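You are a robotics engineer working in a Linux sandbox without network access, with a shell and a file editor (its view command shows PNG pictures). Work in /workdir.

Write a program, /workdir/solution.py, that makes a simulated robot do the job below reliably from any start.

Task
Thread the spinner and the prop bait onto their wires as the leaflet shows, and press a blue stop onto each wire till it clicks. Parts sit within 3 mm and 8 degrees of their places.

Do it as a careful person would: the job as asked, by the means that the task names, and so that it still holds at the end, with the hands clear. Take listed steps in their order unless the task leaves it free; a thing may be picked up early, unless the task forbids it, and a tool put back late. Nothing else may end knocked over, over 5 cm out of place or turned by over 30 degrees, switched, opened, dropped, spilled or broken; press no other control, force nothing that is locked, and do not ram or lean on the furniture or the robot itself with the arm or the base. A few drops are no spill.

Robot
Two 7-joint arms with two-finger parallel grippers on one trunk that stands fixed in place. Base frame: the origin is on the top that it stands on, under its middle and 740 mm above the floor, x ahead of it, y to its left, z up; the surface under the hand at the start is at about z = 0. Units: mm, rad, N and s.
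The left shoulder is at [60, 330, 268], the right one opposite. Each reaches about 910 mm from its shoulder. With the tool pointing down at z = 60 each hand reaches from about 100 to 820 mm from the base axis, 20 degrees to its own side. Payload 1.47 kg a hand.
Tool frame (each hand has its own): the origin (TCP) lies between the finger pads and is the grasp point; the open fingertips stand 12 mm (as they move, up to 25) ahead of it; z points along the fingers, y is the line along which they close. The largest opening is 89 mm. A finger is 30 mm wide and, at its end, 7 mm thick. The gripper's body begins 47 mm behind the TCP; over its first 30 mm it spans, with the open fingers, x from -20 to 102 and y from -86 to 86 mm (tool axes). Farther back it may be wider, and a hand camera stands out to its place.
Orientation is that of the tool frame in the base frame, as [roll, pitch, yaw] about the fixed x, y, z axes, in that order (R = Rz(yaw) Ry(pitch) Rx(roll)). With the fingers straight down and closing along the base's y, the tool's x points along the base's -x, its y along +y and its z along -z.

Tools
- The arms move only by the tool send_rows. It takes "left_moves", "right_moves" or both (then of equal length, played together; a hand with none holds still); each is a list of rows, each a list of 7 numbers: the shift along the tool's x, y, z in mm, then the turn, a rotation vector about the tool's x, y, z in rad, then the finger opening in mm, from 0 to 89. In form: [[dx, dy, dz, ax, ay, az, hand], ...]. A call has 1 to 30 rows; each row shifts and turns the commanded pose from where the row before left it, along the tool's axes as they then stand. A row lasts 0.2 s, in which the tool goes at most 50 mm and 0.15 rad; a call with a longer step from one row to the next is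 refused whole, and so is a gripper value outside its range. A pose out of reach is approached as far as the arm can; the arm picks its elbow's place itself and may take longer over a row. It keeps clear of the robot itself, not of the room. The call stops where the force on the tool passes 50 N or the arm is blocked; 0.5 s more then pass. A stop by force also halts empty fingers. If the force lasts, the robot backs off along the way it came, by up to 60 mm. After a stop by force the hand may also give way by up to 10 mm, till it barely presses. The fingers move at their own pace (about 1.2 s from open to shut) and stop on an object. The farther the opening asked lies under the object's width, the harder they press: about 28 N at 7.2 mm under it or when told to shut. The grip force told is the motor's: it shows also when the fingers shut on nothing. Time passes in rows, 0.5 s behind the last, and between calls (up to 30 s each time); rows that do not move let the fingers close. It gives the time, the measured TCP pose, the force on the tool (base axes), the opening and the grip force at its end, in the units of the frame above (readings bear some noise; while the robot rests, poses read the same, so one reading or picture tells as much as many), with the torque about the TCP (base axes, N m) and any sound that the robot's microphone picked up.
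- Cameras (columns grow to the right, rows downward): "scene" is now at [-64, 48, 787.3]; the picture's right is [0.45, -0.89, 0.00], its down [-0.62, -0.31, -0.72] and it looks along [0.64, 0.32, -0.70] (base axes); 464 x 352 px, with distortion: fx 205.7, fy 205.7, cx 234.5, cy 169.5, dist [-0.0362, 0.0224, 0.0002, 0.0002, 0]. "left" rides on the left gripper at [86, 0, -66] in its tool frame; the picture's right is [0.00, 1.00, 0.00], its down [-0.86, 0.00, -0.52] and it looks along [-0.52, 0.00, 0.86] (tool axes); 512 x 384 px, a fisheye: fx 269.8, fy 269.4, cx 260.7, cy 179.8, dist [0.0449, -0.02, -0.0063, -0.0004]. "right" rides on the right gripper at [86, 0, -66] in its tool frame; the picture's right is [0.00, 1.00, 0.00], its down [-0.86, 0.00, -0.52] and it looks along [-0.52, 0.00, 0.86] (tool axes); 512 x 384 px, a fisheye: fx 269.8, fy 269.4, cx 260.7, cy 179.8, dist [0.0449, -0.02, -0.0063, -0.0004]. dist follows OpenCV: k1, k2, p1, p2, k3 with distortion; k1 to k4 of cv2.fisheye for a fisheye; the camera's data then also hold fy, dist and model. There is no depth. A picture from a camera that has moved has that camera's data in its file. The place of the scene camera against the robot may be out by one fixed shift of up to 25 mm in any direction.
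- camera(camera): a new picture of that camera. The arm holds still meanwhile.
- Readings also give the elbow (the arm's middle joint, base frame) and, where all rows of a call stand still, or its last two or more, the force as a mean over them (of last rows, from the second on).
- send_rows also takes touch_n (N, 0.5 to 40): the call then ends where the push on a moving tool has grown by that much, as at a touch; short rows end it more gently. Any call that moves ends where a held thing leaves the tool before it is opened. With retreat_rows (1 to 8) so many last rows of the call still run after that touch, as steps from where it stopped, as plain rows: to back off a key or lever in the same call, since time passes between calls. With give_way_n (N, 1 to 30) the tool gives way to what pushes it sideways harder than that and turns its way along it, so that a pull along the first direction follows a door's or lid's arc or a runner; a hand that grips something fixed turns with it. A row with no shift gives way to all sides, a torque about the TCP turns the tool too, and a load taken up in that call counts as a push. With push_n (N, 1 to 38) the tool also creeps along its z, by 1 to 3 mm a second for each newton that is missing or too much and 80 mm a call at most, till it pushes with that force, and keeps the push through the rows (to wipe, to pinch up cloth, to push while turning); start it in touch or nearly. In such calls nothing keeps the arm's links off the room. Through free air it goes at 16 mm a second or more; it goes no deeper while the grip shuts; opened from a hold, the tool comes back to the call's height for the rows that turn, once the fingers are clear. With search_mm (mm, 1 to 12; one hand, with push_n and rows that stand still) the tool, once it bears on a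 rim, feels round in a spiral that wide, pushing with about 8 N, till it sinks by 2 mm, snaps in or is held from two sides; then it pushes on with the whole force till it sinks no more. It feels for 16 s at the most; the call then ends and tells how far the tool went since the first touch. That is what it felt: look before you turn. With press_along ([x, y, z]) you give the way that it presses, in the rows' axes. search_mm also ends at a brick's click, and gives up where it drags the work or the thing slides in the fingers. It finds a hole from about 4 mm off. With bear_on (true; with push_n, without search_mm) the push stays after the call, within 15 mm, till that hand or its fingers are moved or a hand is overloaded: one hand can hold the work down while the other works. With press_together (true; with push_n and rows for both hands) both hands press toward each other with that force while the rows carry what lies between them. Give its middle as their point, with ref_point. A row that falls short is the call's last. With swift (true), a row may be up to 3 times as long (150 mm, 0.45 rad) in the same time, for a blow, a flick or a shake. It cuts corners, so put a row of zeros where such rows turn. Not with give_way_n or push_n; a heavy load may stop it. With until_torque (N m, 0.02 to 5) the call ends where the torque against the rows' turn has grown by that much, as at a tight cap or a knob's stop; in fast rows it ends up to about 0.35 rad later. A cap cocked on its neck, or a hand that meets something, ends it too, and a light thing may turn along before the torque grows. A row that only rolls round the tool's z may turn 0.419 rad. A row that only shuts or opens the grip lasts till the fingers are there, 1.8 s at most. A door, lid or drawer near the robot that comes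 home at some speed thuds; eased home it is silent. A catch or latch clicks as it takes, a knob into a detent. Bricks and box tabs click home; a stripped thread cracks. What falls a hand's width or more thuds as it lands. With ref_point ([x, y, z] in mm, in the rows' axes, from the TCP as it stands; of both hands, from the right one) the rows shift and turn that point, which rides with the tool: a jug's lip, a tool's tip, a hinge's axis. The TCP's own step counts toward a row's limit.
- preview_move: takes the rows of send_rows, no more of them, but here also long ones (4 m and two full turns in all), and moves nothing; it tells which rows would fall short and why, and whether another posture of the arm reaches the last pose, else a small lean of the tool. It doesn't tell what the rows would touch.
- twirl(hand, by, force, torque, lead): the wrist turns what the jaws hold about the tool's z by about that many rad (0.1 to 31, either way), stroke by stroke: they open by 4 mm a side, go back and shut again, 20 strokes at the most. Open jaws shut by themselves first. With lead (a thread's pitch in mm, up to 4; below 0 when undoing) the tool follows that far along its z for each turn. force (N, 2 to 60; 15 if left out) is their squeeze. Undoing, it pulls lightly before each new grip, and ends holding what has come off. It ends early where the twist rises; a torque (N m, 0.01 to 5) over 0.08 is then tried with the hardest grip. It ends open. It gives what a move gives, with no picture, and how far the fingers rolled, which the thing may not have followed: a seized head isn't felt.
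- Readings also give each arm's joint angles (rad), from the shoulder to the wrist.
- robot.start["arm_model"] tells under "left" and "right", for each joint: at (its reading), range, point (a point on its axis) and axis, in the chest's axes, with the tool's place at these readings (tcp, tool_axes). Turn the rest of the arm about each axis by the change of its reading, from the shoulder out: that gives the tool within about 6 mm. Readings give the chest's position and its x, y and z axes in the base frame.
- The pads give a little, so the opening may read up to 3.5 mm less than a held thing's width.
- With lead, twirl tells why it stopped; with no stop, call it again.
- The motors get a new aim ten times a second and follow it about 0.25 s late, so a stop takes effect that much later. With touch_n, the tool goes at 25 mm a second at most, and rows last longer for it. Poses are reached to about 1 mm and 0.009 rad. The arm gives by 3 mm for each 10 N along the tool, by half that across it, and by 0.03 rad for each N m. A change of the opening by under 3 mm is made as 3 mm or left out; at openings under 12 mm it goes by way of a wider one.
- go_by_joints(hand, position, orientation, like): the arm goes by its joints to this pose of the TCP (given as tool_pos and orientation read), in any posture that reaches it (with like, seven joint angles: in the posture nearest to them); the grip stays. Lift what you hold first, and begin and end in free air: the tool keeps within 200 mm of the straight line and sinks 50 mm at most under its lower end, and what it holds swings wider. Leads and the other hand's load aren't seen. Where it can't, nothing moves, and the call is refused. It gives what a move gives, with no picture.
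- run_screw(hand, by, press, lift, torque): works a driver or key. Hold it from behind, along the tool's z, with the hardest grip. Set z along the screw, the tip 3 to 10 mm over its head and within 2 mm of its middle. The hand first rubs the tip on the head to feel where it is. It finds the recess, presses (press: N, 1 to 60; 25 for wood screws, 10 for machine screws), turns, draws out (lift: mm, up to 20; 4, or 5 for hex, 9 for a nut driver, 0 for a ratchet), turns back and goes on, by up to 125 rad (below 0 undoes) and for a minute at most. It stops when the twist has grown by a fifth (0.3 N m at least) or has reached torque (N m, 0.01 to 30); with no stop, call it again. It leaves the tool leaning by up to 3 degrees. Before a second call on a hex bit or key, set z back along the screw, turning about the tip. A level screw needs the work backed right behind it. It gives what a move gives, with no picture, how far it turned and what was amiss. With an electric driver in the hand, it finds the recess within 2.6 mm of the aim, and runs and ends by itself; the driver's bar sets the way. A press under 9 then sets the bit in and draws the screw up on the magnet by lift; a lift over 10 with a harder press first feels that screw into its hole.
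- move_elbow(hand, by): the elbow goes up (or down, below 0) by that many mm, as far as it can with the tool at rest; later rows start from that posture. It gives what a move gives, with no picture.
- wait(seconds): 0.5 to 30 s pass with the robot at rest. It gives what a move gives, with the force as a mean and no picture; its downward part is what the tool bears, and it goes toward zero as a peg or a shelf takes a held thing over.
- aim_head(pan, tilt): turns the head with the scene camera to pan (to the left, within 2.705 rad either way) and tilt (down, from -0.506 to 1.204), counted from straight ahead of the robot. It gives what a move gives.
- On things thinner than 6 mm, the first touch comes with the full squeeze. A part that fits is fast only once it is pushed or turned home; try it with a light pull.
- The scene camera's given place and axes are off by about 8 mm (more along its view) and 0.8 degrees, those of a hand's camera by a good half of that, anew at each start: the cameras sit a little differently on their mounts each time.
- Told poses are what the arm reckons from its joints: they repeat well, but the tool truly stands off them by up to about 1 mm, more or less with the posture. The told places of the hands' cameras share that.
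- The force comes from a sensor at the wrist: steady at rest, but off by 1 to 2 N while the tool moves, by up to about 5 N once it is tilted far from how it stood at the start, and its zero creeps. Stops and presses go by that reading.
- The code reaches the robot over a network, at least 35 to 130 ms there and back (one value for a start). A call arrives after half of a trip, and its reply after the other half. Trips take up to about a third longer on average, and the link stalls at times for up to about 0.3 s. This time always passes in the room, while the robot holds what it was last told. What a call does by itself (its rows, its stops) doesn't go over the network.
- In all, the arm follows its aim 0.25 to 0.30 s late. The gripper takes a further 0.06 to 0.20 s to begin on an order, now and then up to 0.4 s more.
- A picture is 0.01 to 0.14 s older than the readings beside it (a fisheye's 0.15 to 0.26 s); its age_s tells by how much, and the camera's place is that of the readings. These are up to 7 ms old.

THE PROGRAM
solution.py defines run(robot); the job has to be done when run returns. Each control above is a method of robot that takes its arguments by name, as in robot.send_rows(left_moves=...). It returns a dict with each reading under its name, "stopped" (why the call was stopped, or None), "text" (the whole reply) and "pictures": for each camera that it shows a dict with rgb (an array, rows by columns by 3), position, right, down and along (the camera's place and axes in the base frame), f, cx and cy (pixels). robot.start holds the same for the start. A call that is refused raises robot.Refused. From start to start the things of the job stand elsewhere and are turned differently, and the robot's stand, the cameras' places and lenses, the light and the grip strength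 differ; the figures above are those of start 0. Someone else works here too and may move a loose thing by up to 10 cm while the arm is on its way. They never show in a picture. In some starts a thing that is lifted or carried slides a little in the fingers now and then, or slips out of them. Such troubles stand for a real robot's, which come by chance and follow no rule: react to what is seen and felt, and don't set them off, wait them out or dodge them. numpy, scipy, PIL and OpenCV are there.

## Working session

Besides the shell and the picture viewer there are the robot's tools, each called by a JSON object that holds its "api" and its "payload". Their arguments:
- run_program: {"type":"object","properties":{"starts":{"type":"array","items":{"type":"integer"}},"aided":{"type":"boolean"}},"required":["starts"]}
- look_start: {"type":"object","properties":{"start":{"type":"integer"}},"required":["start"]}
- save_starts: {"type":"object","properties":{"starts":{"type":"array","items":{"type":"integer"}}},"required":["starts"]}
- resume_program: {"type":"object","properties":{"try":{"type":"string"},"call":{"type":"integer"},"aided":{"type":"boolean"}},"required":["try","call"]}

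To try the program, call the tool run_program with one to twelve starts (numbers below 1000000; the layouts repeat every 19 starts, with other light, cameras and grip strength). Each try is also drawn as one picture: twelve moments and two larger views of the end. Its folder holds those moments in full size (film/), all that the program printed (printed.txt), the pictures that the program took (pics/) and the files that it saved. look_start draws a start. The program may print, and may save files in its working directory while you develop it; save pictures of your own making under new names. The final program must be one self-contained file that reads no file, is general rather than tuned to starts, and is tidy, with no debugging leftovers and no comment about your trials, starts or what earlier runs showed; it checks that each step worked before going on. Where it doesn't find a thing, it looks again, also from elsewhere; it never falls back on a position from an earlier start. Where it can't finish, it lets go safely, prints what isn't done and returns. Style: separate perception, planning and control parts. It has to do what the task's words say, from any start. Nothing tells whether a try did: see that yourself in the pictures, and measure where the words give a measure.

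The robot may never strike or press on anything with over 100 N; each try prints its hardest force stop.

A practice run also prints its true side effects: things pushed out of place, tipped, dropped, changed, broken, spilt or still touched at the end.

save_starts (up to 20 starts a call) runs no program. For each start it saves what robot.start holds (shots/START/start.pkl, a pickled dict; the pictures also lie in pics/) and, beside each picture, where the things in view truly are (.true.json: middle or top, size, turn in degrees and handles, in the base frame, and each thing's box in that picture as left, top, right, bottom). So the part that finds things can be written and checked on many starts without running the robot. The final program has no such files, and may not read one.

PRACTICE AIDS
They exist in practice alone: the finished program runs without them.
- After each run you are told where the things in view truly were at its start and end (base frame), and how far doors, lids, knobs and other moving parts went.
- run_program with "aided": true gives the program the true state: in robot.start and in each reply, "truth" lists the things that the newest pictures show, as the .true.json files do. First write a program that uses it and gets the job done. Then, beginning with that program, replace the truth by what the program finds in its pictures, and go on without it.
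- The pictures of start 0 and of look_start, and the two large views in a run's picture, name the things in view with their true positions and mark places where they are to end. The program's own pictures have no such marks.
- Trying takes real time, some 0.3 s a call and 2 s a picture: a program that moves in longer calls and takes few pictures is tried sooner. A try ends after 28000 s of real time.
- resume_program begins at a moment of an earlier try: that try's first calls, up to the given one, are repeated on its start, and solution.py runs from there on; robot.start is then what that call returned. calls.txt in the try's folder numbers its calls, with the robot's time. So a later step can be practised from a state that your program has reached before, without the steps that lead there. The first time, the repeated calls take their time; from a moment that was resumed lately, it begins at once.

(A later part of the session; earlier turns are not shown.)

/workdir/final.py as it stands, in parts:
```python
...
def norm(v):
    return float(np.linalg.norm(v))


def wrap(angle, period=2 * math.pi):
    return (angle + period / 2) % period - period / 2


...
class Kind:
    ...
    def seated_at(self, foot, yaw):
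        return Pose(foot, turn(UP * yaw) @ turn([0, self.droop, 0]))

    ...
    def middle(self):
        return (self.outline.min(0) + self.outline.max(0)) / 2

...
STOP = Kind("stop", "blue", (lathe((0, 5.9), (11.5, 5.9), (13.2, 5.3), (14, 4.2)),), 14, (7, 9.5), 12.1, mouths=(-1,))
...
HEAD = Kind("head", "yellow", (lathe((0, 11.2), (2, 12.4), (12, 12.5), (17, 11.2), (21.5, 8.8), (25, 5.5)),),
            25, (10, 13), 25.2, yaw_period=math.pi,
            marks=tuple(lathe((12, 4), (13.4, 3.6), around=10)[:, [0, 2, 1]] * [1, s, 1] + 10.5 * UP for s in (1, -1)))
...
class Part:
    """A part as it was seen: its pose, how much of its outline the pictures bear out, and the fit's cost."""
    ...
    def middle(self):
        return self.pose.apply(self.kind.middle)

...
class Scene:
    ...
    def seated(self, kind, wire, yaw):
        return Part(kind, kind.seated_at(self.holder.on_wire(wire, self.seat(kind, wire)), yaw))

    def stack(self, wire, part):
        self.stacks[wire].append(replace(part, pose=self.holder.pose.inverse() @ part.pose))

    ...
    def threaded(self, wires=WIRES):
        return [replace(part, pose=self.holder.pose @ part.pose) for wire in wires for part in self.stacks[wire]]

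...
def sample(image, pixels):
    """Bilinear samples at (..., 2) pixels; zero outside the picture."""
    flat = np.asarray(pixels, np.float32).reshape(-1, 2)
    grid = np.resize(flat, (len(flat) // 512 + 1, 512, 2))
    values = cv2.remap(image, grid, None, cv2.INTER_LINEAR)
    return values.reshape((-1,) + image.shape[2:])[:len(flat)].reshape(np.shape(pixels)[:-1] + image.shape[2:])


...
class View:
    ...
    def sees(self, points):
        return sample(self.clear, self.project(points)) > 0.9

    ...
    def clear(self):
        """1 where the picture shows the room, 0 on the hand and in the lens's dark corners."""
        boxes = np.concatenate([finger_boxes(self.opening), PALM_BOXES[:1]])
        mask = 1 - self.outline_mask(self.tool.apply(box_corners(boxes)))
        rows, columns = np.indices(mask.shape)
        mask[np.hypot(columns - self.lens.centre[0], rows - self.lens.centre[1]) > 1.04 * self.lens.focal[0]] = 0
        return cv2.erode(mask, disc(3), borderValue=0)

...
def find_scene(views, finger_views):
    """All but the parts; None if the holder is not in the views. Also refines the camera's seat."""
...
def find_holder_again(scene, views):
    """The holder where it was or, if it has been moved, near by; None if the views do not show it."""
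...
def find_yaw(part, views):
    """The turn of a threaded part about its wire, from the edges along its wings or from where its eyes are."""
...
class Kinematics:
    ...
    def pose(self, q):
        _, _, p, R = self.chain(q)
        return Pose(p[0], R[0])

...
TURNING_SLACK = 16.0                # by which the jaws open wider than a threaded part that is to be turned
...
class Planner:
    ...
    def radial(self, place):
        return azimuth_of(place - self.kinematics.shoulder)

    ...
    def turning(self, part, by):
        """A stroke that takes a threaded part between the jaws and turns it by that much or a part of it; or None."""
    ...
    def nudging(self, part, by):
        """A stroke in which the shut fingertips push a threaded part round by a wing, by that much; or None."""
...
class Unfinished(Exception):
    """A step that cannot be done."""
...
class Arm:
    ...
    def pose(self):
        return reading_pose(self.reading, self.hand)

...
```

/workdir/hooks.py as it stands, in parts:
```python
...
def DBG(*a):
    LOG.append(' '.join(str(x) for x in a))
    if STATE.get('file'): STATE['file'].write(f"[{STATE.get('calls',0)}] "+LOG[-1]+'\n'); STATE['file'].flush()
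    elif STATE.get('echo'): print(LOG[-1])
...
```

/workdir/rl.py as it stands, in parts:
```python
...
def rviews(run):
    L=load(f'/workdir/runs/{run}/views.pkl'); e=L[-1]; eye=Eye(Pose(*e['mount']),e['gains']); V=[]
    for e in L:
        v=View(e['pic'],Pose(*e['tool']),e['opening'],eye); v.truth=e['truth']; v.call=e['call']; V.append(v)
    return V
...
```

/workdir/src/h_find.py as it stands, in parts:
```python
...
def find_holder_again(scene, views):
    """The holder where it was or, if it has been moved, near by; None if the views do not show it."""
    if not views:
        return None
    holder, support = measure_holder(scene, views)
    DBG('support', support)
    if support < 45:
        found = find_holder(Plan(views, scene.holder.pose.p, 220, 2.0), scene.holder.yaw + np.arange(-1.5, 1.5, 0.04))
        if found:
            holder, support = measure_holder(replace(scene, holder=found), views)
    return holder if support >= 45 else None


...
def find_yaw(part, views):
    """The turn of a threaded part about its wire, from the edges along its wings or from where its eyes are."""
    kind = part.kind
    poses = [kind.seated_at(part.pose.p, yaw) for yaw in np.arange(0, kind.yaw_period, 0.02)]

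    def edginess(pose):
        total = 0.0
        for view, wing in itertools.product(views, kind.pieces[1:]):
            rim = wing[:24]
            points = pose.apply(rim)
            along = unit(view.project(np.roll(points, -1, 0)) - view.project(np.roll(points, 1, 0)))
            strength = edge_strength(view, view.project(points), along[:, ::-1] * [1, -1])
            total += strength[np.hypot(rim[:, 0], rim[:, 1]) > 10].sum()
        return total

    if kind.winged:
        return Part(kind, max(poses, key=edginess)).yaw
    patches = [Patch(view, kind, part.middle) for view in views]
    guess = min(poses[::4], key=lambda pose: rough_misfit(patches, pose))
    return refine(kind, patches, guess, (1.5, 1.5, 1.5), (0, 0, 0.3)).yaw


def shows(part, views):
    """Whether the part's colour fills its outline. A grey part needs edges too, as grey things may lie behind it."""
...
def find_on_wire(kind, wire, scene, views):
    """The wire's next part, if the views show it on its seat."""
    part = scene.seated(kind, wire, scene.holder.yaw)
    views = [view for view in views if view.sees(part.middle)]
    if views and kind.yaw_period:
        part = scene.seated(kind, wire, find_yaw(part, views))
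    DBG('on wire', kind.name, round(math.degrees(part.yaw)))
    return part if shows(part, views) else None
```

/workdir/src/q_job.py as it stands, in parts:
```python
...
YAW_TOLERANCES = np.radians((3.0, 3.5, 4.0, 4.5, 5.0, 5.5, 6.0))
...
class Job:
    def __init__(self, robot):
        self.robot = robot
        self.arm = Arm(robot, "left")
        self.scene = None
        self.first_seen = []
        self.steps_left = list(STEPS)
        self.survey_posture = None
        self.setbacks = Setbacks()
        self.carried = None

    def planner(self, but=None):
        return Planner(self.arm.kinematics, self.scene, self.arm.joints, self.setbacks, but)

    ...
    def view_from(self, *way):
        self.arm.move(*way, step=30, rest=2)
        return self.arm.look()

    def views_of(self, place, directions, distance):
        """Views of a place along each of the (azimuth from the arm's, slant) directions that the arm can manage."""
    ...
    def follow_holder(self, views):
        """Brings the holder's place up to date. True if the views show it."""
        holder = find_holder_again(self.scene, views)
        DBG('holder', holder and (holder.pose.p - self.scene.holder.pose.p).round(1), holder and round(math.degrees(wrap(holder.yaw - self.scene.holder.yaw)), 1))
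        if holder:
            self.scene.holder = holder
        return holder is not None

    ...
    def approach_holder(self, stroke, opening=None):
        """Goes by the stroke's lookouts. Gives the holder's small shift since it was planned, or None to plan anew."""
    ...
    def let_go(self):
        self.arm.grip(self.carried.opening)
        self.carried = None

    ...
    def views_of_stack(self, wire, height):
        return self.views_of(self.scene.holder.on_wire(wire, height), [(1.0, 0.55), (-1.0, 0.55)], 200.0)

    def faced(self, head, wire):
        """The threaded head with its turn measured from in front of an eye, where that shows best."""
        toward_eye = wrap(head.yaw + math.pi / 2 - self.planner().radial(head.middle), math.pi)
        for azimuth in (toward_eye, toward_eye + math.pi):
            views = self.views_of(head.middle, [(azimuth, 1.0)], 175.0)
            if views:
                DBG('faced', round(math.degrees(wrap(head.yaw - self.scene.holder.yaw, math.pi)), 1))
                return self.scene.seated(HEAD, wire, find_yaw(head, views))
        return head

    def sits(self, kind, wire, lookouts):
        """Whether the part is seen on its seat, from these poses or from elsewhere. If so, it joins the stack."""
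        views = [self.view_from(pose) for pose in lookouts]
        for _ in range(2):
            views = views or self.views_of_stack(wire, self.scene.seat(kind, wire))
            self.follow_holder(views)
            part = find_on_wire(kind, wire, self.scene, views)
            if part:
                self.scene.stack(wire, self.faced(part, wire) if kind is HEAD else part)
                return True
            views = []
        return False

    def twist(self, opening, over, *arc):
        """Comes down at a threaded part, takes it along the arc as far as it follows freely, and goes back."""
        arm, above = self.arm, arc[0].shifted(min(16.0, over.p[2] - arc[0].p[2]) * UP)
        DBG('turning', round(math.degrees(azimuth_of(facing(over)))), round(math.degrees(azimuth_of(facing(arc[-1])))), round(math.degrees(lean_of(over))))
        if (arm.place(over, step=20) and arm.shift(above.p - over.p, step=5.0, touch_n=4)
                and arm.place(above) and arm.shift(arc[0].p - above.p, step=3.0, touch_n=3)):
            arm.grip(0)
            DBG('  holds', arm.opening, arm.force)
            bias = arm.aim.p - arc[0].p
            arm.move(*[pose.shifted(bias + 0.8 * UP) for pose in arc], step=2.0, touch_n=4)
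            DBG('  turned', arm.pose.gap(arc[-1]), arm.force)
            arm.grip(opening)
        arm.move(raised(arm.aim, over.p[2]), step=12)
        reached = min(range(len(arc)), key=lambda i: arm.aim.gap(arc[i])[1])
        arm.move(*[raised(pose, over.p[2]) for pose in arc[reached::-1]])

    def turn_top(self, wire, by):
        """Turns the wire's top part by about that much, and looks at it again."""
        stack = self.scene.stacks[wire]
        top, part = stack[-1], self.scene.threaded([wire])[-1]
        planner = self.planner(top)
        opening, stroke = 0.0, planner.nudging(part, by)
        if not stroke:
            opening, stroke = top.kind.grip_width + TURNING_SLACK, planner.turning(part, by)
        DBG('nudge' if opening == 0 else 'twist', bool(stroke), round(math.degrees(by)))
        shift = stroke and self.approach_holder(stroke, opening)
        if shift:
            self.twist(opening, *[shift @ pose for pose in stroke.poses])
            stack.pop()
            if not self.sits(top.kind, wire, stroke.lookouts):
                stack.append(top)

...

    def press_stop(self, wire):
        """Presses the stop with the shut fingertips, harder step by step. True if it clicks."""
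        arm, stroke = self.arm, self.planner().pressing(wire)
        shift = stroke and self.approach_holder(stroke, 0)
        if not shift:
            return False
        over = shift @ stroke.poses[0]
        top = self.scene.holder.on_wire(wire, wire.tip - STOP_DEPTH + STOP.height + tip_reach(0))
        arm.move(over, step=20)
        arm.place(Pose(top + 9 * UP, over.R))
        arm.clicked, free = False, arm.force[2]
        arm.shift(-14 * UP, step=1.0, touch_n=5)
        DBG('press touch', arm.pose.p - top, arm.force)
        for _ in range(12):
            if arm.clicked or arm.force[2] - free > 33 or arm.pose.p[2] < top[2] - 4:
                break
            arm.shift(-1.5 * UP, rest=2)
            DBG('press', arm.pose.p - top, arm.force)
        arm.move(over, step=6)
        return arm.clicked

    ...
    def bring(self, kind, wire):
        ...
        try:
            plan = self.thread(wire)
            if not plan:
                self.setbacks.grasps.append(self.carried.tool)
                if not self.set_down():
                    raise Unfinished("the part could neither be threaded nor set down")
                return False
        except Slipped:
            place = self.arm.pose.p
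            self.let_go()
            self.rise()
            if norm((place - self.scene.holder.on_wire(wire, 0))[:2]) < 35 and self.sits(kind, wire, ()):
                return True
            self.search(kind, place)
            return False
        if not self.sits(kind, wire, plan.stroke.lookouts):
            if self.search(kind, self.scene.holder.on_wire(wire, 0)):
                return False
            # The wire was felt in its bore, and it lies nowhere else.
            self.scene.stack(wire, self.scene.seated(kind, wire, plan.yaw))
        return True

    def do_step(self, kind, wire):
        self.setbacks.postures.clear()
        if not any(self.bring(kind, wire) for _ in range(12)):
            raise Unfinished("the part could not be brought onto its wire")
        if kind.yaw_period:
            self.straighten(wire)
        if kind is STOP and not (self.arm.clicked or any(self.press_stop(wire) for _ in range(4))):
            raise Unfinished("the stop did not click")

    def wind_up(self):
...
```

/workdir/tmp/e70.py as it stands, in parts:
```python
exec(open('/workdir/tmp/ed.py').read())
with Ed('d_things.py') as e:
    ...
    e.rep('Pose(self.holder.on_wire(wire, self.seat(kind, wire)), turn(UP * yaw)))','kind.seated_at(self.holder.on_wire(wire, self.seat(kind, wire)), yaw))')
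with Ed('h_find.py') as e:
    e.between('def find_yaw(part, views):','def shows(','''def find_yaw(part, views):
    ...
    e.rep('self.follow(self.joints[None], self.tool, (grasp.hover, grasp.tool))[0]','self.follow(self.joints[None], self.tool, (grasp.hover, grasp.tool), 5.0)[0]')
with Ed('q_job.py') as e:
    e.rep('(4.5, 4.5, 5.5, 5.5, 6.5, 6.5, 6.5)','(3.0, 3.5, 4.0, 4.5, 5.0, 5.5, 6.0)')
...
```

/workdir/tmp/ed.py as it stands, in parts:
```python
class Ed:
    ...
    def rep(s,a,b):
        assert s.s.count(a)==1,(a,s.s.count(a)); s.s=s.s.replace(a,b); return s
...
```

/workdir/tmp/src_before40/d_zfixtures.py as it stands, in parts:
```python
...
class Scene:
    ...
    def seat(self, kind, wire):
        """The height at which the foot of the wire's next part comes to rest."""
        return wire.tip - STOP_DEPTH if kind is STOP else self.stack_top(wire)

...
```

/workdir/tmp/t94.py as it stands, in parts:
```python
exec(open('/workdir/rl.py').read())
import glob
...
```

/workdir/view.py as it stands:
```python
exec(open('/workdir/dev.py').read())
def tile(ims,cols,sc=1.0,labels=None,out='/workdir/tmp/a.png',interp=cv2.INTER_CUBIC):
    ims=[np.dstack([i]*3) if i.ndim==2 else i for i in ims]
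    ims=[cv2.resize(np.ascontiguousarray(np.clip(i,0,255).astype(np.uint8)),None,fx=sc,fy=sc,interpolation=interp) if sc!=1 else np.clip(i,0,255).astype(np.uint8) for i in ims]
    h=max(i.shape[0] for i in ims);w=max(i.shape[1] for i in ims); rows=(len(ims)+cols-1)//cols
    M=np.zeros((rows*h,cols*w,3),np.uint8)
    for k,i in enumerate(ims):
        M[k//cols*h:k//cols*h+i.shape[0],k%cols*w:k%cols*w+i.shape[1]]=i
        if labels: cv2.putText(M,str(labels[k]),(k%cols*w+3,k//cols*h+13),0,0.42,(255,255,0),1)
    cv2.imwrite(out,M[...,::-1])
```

```bash
cd /workdir && sed -n '/^class Scene/,$p' src/d_zfixtures.py; cat src/d_things.py | sed -n '20,149p'; cat rl.py; cat tmp/t74.py
```

```text
class Scene:
    """All that is known to be on the bench."""
    holder: Holder
    boards: list
    other_board: OtherBoard
    leaflet: Leaflet
    clutter: np.ndarray                             # points on things that have no part in the job
    footprints: np.ndarray = None
    loose: list = field(default_factory=list)       # parts that wait to be threaded
    decoys: list = field(default_factory=list)      # what passed for parts from afar, but not from close by
    stacks: dict = field(default_factory=lambda: {wire: [] for wire in WIRES})      # parts in the holder's frame

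    def ground(self, places):
        return np.max([top.TOP * top.covers(places) for top in self.boards + [self.holder]], 0)

    def wall_room(self, places):
        """How far places lie in front of the leaflet's back, behind which the bench ends at a wall."""
        return Leaflet.DEPTH - self.leaflet.pose.local(places)[:, 1] if self.leaflet else np.full(len(places), np.inf)

    def may_hold_parts(self, place):
        """Not so on the other job's board or beyond it."""
        if self.other_board is None:
            return True
        other = self.other_board.pose.p
        return not self.other_board.covers(place) and (place - other) @ unit(other - self.holder.pose.p) < 60

    def stack_top(self, wire):
        return Holder.SEAT + sum(part.kind.height for part in self.stacks[wire])

    def seat(self, kind, wire):
        """The height at which the foot of the wire's next part comes to rest."""
        return wire.tip - STOP_DEPTH if kind is STOP else self.stack_top(wire)

    def caught_on(self, part):
        """The wire on which a part hangs, short of its seat; or None."""
        return next((wire for wire in WIRES if part.pose.p[2] > self.stack_top(wire) + 5
                     and cKDTree(part.skin).query(self.holder.wire_points(wire))[0].min() < 3), None)

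    def seated(self, kind, wire, yaw):
        return Part(kind, kind.seated_at(self.holder.on_wire(wire, self.seat(kind, wire)), yaw))

    def stack(self, wire, part):
        self.stacks[wire].append(replace(part, pose=self.holder.pose.inverse() @ part.pose))

    def mark_out(self):
        """Notes where the job's things stand, for there the bench is sure to be."""
        self.footprints = np.vstack([thing.points for thing in self.boards + [self.holder]]
                                    + [part.skin for part in self.loose])

    def well_on_bench(self, places):
        middle = (self.footprints.min(0) + self.footprints.max(0)) / 2
        return Delaunay((middle + 0.85 * (self.footprints - middle))[:, :2]).find_simplex(places[:, :2]) >= 0

    def threaded(self, wires=WIRES):
        return [replace(part, pose=self.holder.pose @ part.pose) for wire in wires for part in self.stacks[wire]]

    def obstacles(self, but=None):
        """Points on everything but one part."""
        things = [self.holder, self.leaflet, self.other_board] + self.boards
        points = [thing.points for thing in things if thing] + [self.clutter]
        points += [self.holder.wire_points(wire) for wire in WIRES]
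        points += [part.skin for part in self.loose if part is not but]
        points += [self.holder.pose.apply(part.skin) for wire in WIRES for part in self.stacks[wire] if part is not but]
        return np.vstack(points)
class Kind:
    """A kind of part. Its frame has z along the bore, upward as threaded, with the origin at the foot."""
    name: str
    colour: str
    pieces: tuple               # convex pieces in the part's colour
    height: float
    grip_heights: tuple         # where the pads may take it, the best place first
    grip_width: float
    marks: tuple = ()           # convex pieces that are white, grey or black
    mouths: tuple = (1, -1)     # the ends at which the bore can be seen: top, foot
    either_way_up: bool = False
    yaw_period: float = 0.0     # 0 where the turn about the bore cannot be seen
    winged: bool = False        # the jaws must close across the part's x
    soft: bool = False          # taken from the side it squashes, so it is stood up before it is threaded
    usual_match: float = 0.86   # how well its outline can be expected to fit
    rest_tilts: tuple = (0, 0)  # about the part's y, when it rests on a flat top foot down, and foot up
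    droop: float = 0.0          # about the part's y, when it sits on its wire

    def seated_at(self, foot, yaw):
        return Pose(foot, turn(UP * yaw) @ turn([0, self.droop, 0]))

    @cached_property
    def outline(self):
        return np.vstack(self.pieces + self.marks)

    @cached_property
    def middle(self):
        return (self.outline.min(0) + self.outline.max(0)) / 2

    @cached_property
    def radius(self):
        return float(np.linalg.norm(self.outline - self.middle, axis=1).max())

    @cached_property
    def colour_centre(self):
        """The middle of what shows in the part's colour."""
        sizes = [ConvexHull(piece, qhull_options="QJ").area for piece in self.pieces]
        return np.average([piece.mean(0) for piece in self.pieces], axis=0, weights=sizes)

    @cached_property
    def rims(self):
        """Points on the rims of a winged part's hub and wings, and the rims' directions there."""
        loops = [lathe((z, HUB_RADIUS), around=10) for z in (0, self.height)] + [wing[:24] for wing in self.pieces[1:]]
        points = np.vstack(loops)
        directions = np.vstack([unit(np.roll(loop, -1, 0) - np.roll(loop, 1, 0)) for loop in loops])
        shown = (np.arange(len(points)) < 20) | (np.hypot(points[:, 0], points[:, 1]) > HUB_RADIUS + 2)
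        return points[shown], directions[shown]

    @cached_property
    def wing_points(self):
        """A point well out on each wing."""
        return [0.22 * wing[12] + 0.78 * wing[0] for wing in self.pieces[1:]]

    @cached_property
    def skin(self):
        """Points about 2 mm apart all over the part."""
        points = [self.outline]
        for piece in self.pieces + self.marks:
            corners = piece[ConvexHull(piece, qhull_options="QJ").simplices]
            shares = np.random.default_rng(0).dirichlet(np.ones(3), 40)
            points.append((shares @ corners).reshape(-1, 3))
        points = np.vstack(points)
        return points[np.unique(np.round(points / 1.8), axis=0, return_index=True)[1]]


def bead(name, colour, radius):
    shape = lathe(*[(7 + z, radius * math.sqrt(1 - (z / 9.4) ** 2)) for z in (-7, -5, -2.6, 0, 2.6, 5, 7)])
    return Kind(name, colour, (shape,), 14, (7,), 14.2, either_way_up=True)


MOUTH_RADIUS = 2.4
HUB_RADIUS = 5.5
HUB = lathe((0, HUB_RADIUS), (12, HUB_RADIUS))
RED_BEAD = bead("red bead", "red", 7.1)
WHITE_BEAD = bead("white bead", "plain", 7.5)
STOP = Kind("stop", "blue", (lathe((0, 5.9), (11.5, 5.9), (13.2, 5.3), (14, 4.2)),), 14, (7, 9.5), 12.1, mouths=(-1,))
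BULLET = Kind("bullet weight", "brass", (lathe((0, 6.8), (2, 7.2), (14, 7.2), (21, 6.4), (27, 4.9)),),
              27, (12, 17), 14)
HEAD = Kind("head", "yellow", (lathe((0, 11.2), (2, 12.4), (12, 12.5), (17, 11.2), (21.5, 8.8), (25, 5.5)),),
            25, (10, 13), 25.2, yaw_period=math.pi,
            marks=tuple(lathe((12, 4), (13.4, 3.6), around=10)[:, [0, 2, 1]] * [1, s, 1] + 10.5 * UP for s in (1, -1)))
BODY = Kind("striped body", "green",
            (lathe((0, 5.5), (8, 8.3), (19, 11.2), (30, 12.5), (42, 12.5), (47, 11.6), (48, 10.3)),),
            48, (32, 38), 24.2)
SKIRT = Kind("skirt", "orange", (lathe((0, 4), (3, 12.8), (13, 12.0), (23, 10.0), (31, 7.4)),), 42, (41, 36), 13.8,
             marks=(lathe((31, 6.6), (42, 6.6)),), mouths=(), soft=True, usual_match=0.7)
BLADE = Kind("spinner blade", "brass", (HUB, leaf((5.5, 0, 10), (34, 0, -17.5), 24, taper=0.18, bulge=1.5)),
             12, (6,), 10.5, yaw_period=2 * math.pi, winged=True, rest_tilts=(-0.40, -0.77), droop=0.1)
PROPELLER = Kind("propeller", "plain", (HUB,) + tuple(leaf((5 * s, 0, 6), (27.3 * s, 0, 6), 13.5, 0.55 * s * s, 0.1)
                                                    for s in (1, -1)),
                 12, (7,), 10.5, either_way_up=True, yaw_period=math.pi, winged=True)


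@dataclass(frozen=True, eq=False)
class Part:
    """A part as it was seen: its pose, how much of its outline the pictures bear out, and the fit's cost."""
    kind: Kind
    pose: Pose
    match: float = 1.0
    cost: float = 0.0
    bore_known: bool = True

    @property
    def middle(self):
        return self.pose.apply(self.kind.middle)

    @property
    def axis(self):
        return self.pose.R[:, 2]

    @cached_property
    def skin(self):
        return self.pose.apply(self.kind.skin)

    @property
    def upright(self):
        return (abs(self.axis[2]) if self.kind.either_way_up else self.axis[2]) > 0.6

    @property
    def yaw(self):
        return azimuth_of(self.pose.R[:, 0])

    @property
    def flipped(self):
        return self.pose @ Pose(self.kind.height * UP, turn([math.pi, 0, 0]))

    @property
    def both_ways(self):
        """The poses in which the part may count as the right way up."""
        return (self.pose, self.flipped) if self.kind.either_way_up else (self.pose,)
"""replays: views of a run"""
exec(open('/workdir/view.py').read())
np.set_printoptions(precision=2,suppress=True,linewidth=200)
def rviews(run):
    L=load(f'/workdir/runs/{run}/views.pkl'); e=L[-1]; eye=Eye(Pose(*e['mount']),e['gains']); V=[]
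    for e in L:
        v=View(e['pic'],Pose(*e['tool']),e['opening'],eye); v.truth=e['truth']; v.call=e['call']; V.append(v)
    return V
def kin(s):
    d=load(f'/workdir/shots/{s%19}/start.pkl'); return Kinematics(d['arm_model']['left'],Pose(np.array(d['chest position']),np.array(d['chest axes']).T))
def crop(im,c,r):
    return cv2.getRectSubPix(im.astype(np.float32),(2*r,2*r),(float(c[0]),float(c[1])))
def rscene(run,V=None):
    V=V or rviews(run); f=f'/workdir/runs/{run}/scene.pkl'
    sc=find_scene(V[:9],[]); sc.loose=find_parts([k for k,w in STEPS],V[:9],sc); sc.mark_out(); return sc
import pickle,re,sys,math,numpy as np
for run in sys.argv[1:]:
    V=pickle.load(open(f'runs/{run}/views.pkl','rb')); L=open(f'runs/{run}/dbg.txt').read().split('\n'); step=-1; last={}; view=0
    for l in L:
        if '=====' in l: step+=1
        m=re.match(r'\[\d+\] view (\d+)',l)
        if m: view=int(m[1])
        m=re.match(r'\[\d+\] askew (\S+)',l)
        if m: last[step]=(float(m[1]),view,last.get(step,(0,0,0))[2]+1)
    out=[]
    def true(view,name,z,per):
        for v in V[view::-1][:4]:
            T=v['truth'] or []; h=[t for t in T if t['name']=='wire holder']
            t=[t for t in T if h and t['name']==name and abs(t['centre'][2]-z)<5 and np.linalg.norm(np.subtract(t['centre'],h[0]['centre'])[:2])<70]
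            if t: return round((t[0]['yaw']-h[0]['yaw']+per/2)%per-per/2)
    for s,(name,z,per) in {0:('lure propeller',46,180),7:('spinner blade',120,360),8:('lure head',140,180),10:('lure propeller',159,180)}.items():
        if s in last: out.append(f"{name[-5:]} n{last[s][2]} saw {last[s][0]:5.1f} true {true(last[s][1],name,z,per)} end {true(len(V)-1,name,z,per)}")
    print(run,' | '.join(out))
```

```bash
cd /workdir && cat > tmp/t97.py <<'E'
exec(open('/workdir/rl.py').read())
import re
for run in sys.argv[1:]:
    V=rviews(run); L=open(f'runs/{run}/dbg.txt').read().split('\n'); step=-1; view=0; ends={}
    for l in L:
        if '=====' in l: step+=1
        m=re.match(r'\[\d+\] view (\d+)',l)
        if m: view=int(m[1])
        if 'on wire' in l: ends[step]=view
    sc=find_scene(V[:9],[]); out=[]
    for step,view in ends.items():
        vs=V[view-1:view+1]; sc.stacks={w:[] for w in WIRES}
        for k,w in STEPS[:step+1]: sc.stack(w,sc.seated(k,w,sc.holder.yaw))
        h=find_holder_again(sc,vs)
        if not h: continue
        sc.holder=h; T=vs[-1].truth; H=[t for t in T if t['name']=='wire holder'][0]; row=[]
        for part in sc.threaded([STEPS[step][1]]):
            if not part.kind.yaw_period or not all(v.sees(part.middle) for v in vs): continue
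            t=[t for t in T if t['name'].endswith(part.kind.name) and abs(t['centre'][2]-part.middle[2])<6 and norm(np.subtract(t['centre'],H['centre'])[:2])<75]
            if not t: continue
            y=find_yaw(part,vs); row.append(f"{part.kind.name[-5:][0]}{round(part.middle[2])}:{math.degrees(wrap(y-math.radians(t[0]['yaw']),part.kind.yaw_period)):.0f}")
        if row: out.append(f"s{step} "+' '.join(row))
    print(run,' | '.join(out),flush=True)
E
(timeout 550 python tmp/t97.py 040_start52 040_start53 040_start54 040_start55 040_start56 040_start57 > tmp/o1.txt 2>&1 &
timeout 550 python tmp/t97.py 040_start58 040_start60 040_start61 040_start62 040_start63 > tmp/o2.txt 2>&1; wait); cat tmp/o1.txt tmp/o2.txt
```

```text
040_start52 s0 e46:-0 | s2 e46:-0 | s4 e46:-2 | s6 e46:-0 | s7 b119:2 | s8 e46:1 h140:-0 | s9 b119:-1 | s10 e46:-1 h140:84 e159:-0 | s11 b119:-0 | s12 e46:2 h140:-7 e159:-0
040_start53 s0 e46:1 | s2 e46:1 | s4 e46:-2 | s6 e46:-2 | s7 b119:-1 | s8 e46:-2 | s9 b119:2 | s10 e46:-2 h140:-82 e159:-1 | s11 b119:2 | s12 e46:2 h140:5 e159:-1
040_start54 s0 e46:-1 | s2 e46:-1 | s4 e46:-1 | s6 e46:-5 | s7 b119:1 | s8 e46:-2 h140:-0 | s9 b119:2 | s10 e46:-2 h140:-85 e159:-0 | s11 b119:1 | s12 e46:0 h140:-2 e159:-0
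040_start55 s0 e46:1 | s2 e46:1 | s4 e46:2 | s6 e46:1 | s7 b119:-0 | s8 e46:-1 h140:0 | s9 b119:-2 | s10 e46:2 h140:1 e159:1 | s11 b119:-1 | s12 e46:1 h140:10 e159:-1
040_start56 s0 e46:1 | s2 e46:-1 | s4 e46:1 | s6 e46:-1 | s7 b119:-0 | s8 e46:1 h140:0 | s9 b119:-0 | s10 e46:-1 h140:89 e159:1 | s11 b119:-0 | s12 e46:1 h140:-78 e159:1
040_start57 s0 e46:1 | s2 e46:-0 | s4 e46:-3 | s6 e46:-0 | s7 b119:-0 | s8 e46:1 h140:0 | s9 b119:2 | s10 e46:-3 h140:-82 e159:1 | s11 b119:2 | s12 e46:-20 h140:-88 e159:1
040_start58 s0 e46:1 | s2 e46:-0 | s4 e46:-0 | s6 e46:-0 | s7 b119:-0 | s8 e46:-0 h140:-1 | s9 b119:-4 | s10 e46:1 h140:1 e159:-0 | s11 b119:1 | s12 e46:1 h140:12 e159:-0
040_start60 s0 e46:1 | s2 e46:1 | s4 e46:-1 | s6 e46:-0 | s7 b119:2 | s8 e46:-1 h140:3 | s9 b119:-0 | s10 e46:1 h140:-2 e159:-0 | s11 b119:1 | s12 e46:-0 h140:76 e159:-0
040_start61 s0 e46:0 | s2 e46:0 | s4 e46:4 | s6 e46:3 | s7 b119:0 | s8 e46:-1 h140:4 | s9 b119:-1 | s10 e46:0 h140:84 e159:0 | s11 b119:0 | s12 e46:2 h140:-77 e159:-1
040_start62 s0 e46:1 | s2 e46:1 | s4 e46:1 | s6 e46:-0 | s7 b119:-1 | s8 e46:1 h140:-0 | s9 b119:-1 | s10 e46:1 h140:-0 e159:-0 | s11 b119:-2 | s12 e46:1 h140:80 e159:-1
040_start63 s0 e46:0 | s2 e46:0 | s4 e46:2 | s6 e46:3 | s7 b119:-0 | s8 e46:-2 h140:-4 | s9 b119:1 | s10 e46:0 h140:2 e159:0 | s11 b119:-1 | s12 e46:-2 h140:-87 e159:0
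```

```bash
cd /workdir && rm -rf tmp/src_before42 && cp -r src tmp/src_before42 && python - <<'E'
exec(open('/workdir/tmp/ed.py').read())
with Ed('d_zfixtures.py') as e:
    e.rep('''    def mark_out(self):''','''    def set_yaw(self, wire, level, yaw):
        part = self.stacks[wire][level]
        self.stacks[wire][level] = Part(part.kind, part.kind.seated_at(part.pose.p, yaw - self.holder.yaw))

    def askew(self, wire, level):
        """By how much a threaded part is turned from the way that the leaflet shows."""
        part = self.stacks[wire][level]
        return wrap(part.yaw, part.kind.yaw_period)

    def mark_out(self):''')
with Ed('h_find.py') as e:
    e.rep('''    kind = part.kind
    poses = [kind.seated_at(''','''    kind, views = part.kind, [view for view in views if view.sees(part.middle)]
    poses = [kind.seated_at(''')
    e.rep('''    if kind.winged:
        return Part(kind, max(poses, key=edginess)).yaw
''','''    if not views:
        return part.yaw
    if kind.winged:
        return Part(kind, max(poses, key=edginess)).yaw
''')
    e.rep('''    views = [view for view in views if view.sees(part.middle)]
    if views and kind.yaw_period:
        part = scene.seated(kind, wire, find_yaw(part, views))
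    DBG('on wire', kind.name, round(math.degrees(part.yaw)))
    return part if shows(part, views) else None''','''    if kind.yaw_period:
        part = scene.seated(kind, wire, find_yaw(part, views))
    DBG('on wire', kind.name, round(math.degrees(part.yaw)))
    return part if shows(part, [view for view in views if view.sees(part.middle)]) else None''')
s=open('/workdir/src/q_job.py').read()
a=s.index('    def faced(self'); b=s.index('    def twist(self')
s=s[:a]+'''    def sits(self, kind, wire, lookouts):
        """Whether the part is seen on its seat, from these poses or from elsewhere. If so, it joins the stack."""
        views = [self.view_from(pose) for pose in lookouts]
        for _ in range(2):
            views = views or self.views_of_stack(wire, self.scene.seat(kind, wire))
            self.follow_holder(views)
            part = find_on_wire(kind, wire, self.scene, views)
            if part:
                self.scene.stack(wire, part)
                if kind is HEAD:
                    self.measure_turn(wire, -1)
                return True
            views = []
        return False

    def views_of_eye(self, head):
        toward_eye = wrap(head.yaw + math.pi / 2 - self.planner().radial(head.middle), math.pi)
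        return (self.views_of(head.middle, [(toward_eye, 1.0)], 175.0)
                or self.views_of(head.middle, [(toward_eye + math.pi, 1.0)], 175.0))

    def measure_turn(self, wire, level, lookouts=()):
        """Notes how a threaded part is turned: wings show best from above, the head from in front of an eye."""
        def note(views):
            scene.set_yaw(wire, level, find_yaw(scene.threaded([wire])[level], views))
            DBG_YAW(self, wire, level)

        scene = self.scene
        part, views = scene.threaded([wire])[level], [self.view_from(pose) for pose in lookouts]
        if part.kind.winged and not views:
            views = self.views_of_stack(wire, part.middle[2])
        self.follow_holder(views)
        note(views)
        if part.kind is HEAD:
            note(self.views_of_eye(scene.threaded([wire])[level]))

'''+s[b:]
a=s.index('    def turn_top(self'); b=s.index('    def press_stop(self')
s=s[:a]+'''    def turn_part(self, wire, level, by):
        """Turns a threaded part by about that much, and looks at it again."""
        stack, part = self.scene.stacks[wire], self.scene.threaded([wire])[level]
        planner = self.planner(stack[level])
        opening, stroke = 0.0, planner.nudging(part, by)
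        if not stroke:
            opening, stroke = part.kind.grip_width + TURNING_SLACK, planner.turning(part, by)
        DBG('nudge' if opening == 0 else 'twist', bool(stroke), round(math.degrees(by)))
        shift = stroke and self.approach_holder(stroke, opening)
        if shift:
            self.twist(opening, *[shift @ pose for pose in stroke.poses])
            self.measure_turn(wire, level, stroke.lookouts if stack[level] is stack[-1] else ())

    def straighten(self, wire, level):
        """Turns a threaded part until it points as the leaflet shows. What a push falls short is added to the next."""
        shortfall, sense = {-1: 0.0, 0: 0.0, 1: 0.0}, 0
        for tolerance in YAW_TOLERANCES:
            needed = -self.scene.askew(wire, level)
            DBG('askew', round(math.degrees(-needed), 1))
            if abs(needed) < tolerance:
                return
            if abs(needed) < 0.25:
                shortfall[sense] = float(np.clip(shortfall[sense] + 0.8 * sense * needed, -0.15, 0.2))
            sense = 1 if needed > 0 else -1
            self.turn_part(wire, level, sense * max(0.03, abs(needed) + shortfall[sense]))

    def straighten_all(self):
        """Checks the turn of all that is threaded; from the bottom up, as a part takes along those that rest on it."""
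        for wire in WIRES:
            for level in [level for level, part in enumerate(self.scene.stacks[wire]) if part.kind.yaw_period]:
                DBG('recheck', wire.name, level)
                self.measure_turn(wire, level)
                if abs(self.scene.askew(wire, level)) > YAW_TOLERANCES[-3]:
                    self.straighten(wire, level)

'''+s[b:]
open('/workdir/src/q_job.py','w').write(s)
with Ed('q_job.py') as e:
    e.rep('''        self.carried = None

    def planner(''','''        self.carried = None
        self.part_fell = False

    def planner(''')
    e.rep('''            place = self.arm.pose.p
            self.let_go()''','''            place, self.part_fell = self.arm.pose.p, True
            self.let_go()''')
    e.rep('''        if not self.sits(kind, wire, plan.stroke.lookouts):
''','''        if not self.sits(kind, wire, plan.stroke.lookouts):
            self.part_fell = True
''')
    e.rep('''        self.setbacks.postures.clear()
''','''        self.setbacks.postures.clear()
        self.part_fell = False
''')
    e.rep('''            self.straighten(wire)
        if kind is STOP and not (self.arm.clicked or any(self.press_stop(wire) for _ in range(4))):
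            raise Unfinished("the stop did not click")
''','''            self.straighten(wire, -1)
        if kind is STOP and not (self.arm.clicked or any(self.press_stop(wire) for _ in range(4))):
            raise Unfinished("the stop did not click")
        if self.part_fell:
            self.straighten_all()
''')
E
cat >> hooks.py <<'E'
def DBG_YAW(job,wire,level):
    part=job.scene.threaded([wire])[level]; T=STATE.get('truth') or []; H=[t for t in T if t['name']=='wire holder']
    t=[t for t in T if H and t['name'].endswith(part.kind.name) and abs(t['centre'][2]-part.middle[2])<6 and norm(np.subtract(t['centre'],H[0]['centre'])[:2])<75]
    DBG('yaw',part.kind.name,round(part.middle[2]),'seen',round(math.degrees(job.scene.askew(wire,level)),1),'true',t and round(math.degrees(wrap(math.radians(t[0]['yaw']-H[0]['yaw']),part.kind.yaw_period))))
E
python build.py; python tmp/lint.py; grep -n "def wrap" -A4 src/a_geometry.py; ls runs | grep -v "^04[01]" | tail -30; for r in 040_start52 040_start55 040_start58; do grep -n "=====" runs/$r/dbg.txt | tail -4; tail -2 runs/$r/calls.txt; done
```

```text
2995 lines; []
35:def wrap(angle, period=2 * math.pi):
36-    return (angle + period / 2) % period - period / 2
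37-
38-
39-def heading(azimuth):
031_start24
031_start25
031_start28
031_start31
031_start33
031_start34
031_start35
031_start36
031_start38
031_start40
031_start5
032_start24
033_start24
034_start24
035_start5
036_start5
037_start28
038_start28
039_start39
039_start41
039_start42
039_start43
039_start44
039_start45
039_start46
039_start47
039_start48
039_start49
039_start50
039_start51
307:[403] ===== white bead spinner 636.0
335:[441] ===== propeller prop bait 692.3
364:[478] ===== stop spinner 745.0
413:[534] ===== stop prop bait 823.7
588 897.2 s send_rows
589 898.2 s send_rows
331:[481] ===== white bead spinner 756.7
368:[558] ===== propeller prop bait 869.8
397:[599] ===== stop spinner 929.1
447:[658] ===== stop prop bait 1011.3
717 1094.6 s send_rows
718 1095.7 s send_rows
286:[362] ===== white bead spinner 583.4
314:[398] ===== propeller prop bait 637.5
343:[432] ===== stop spinner 687.0
390:[491] ===== stop prop bait 769.9
545 847.5 s send_rows
546 848.5 s send_rows
```

```bash
cd /workdir && cat > tmp/KNOCK <<'E'
def _main(robot):
    import random
    rng=random.Random()
    job=Job(robot); do0=job.do_step; when={rng.randrange(2,10),rng.choice([10,11,12])}
    def do_step(kind,wire):
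        do0(kind,wire); n=len(STEPS)-len(job.steps_left)
        if n not in when: return
        opts=[(w,l) for w in WIRES for l,p in enumerate(job.scene.stacks[w]) if p.kind.winged]
        for w,l in rng.sample(opts,min(2,len(opts))):
            by=rng.choice([-1,1])*rng.uniform(12,40)
            st=job.planner(job.scene.stacks[w][l]).nudging(job.scene.threaded([w])[l],math.radians(by)); shift=st and job.approach_holder(st,0)
            DBG('KNOCK',n,w.name,l,round(by),bool(shift)); print('knock',n,w.name,l,round(by),bool(shift))
            if shift: job.twist(0,*[shift@p for p in st.poses])
        job.straighten_all()
    job.do_step=do_step
    job.run()
E
cp tmp/KNOCK tmp/EXP
```

```text
(no output)
```

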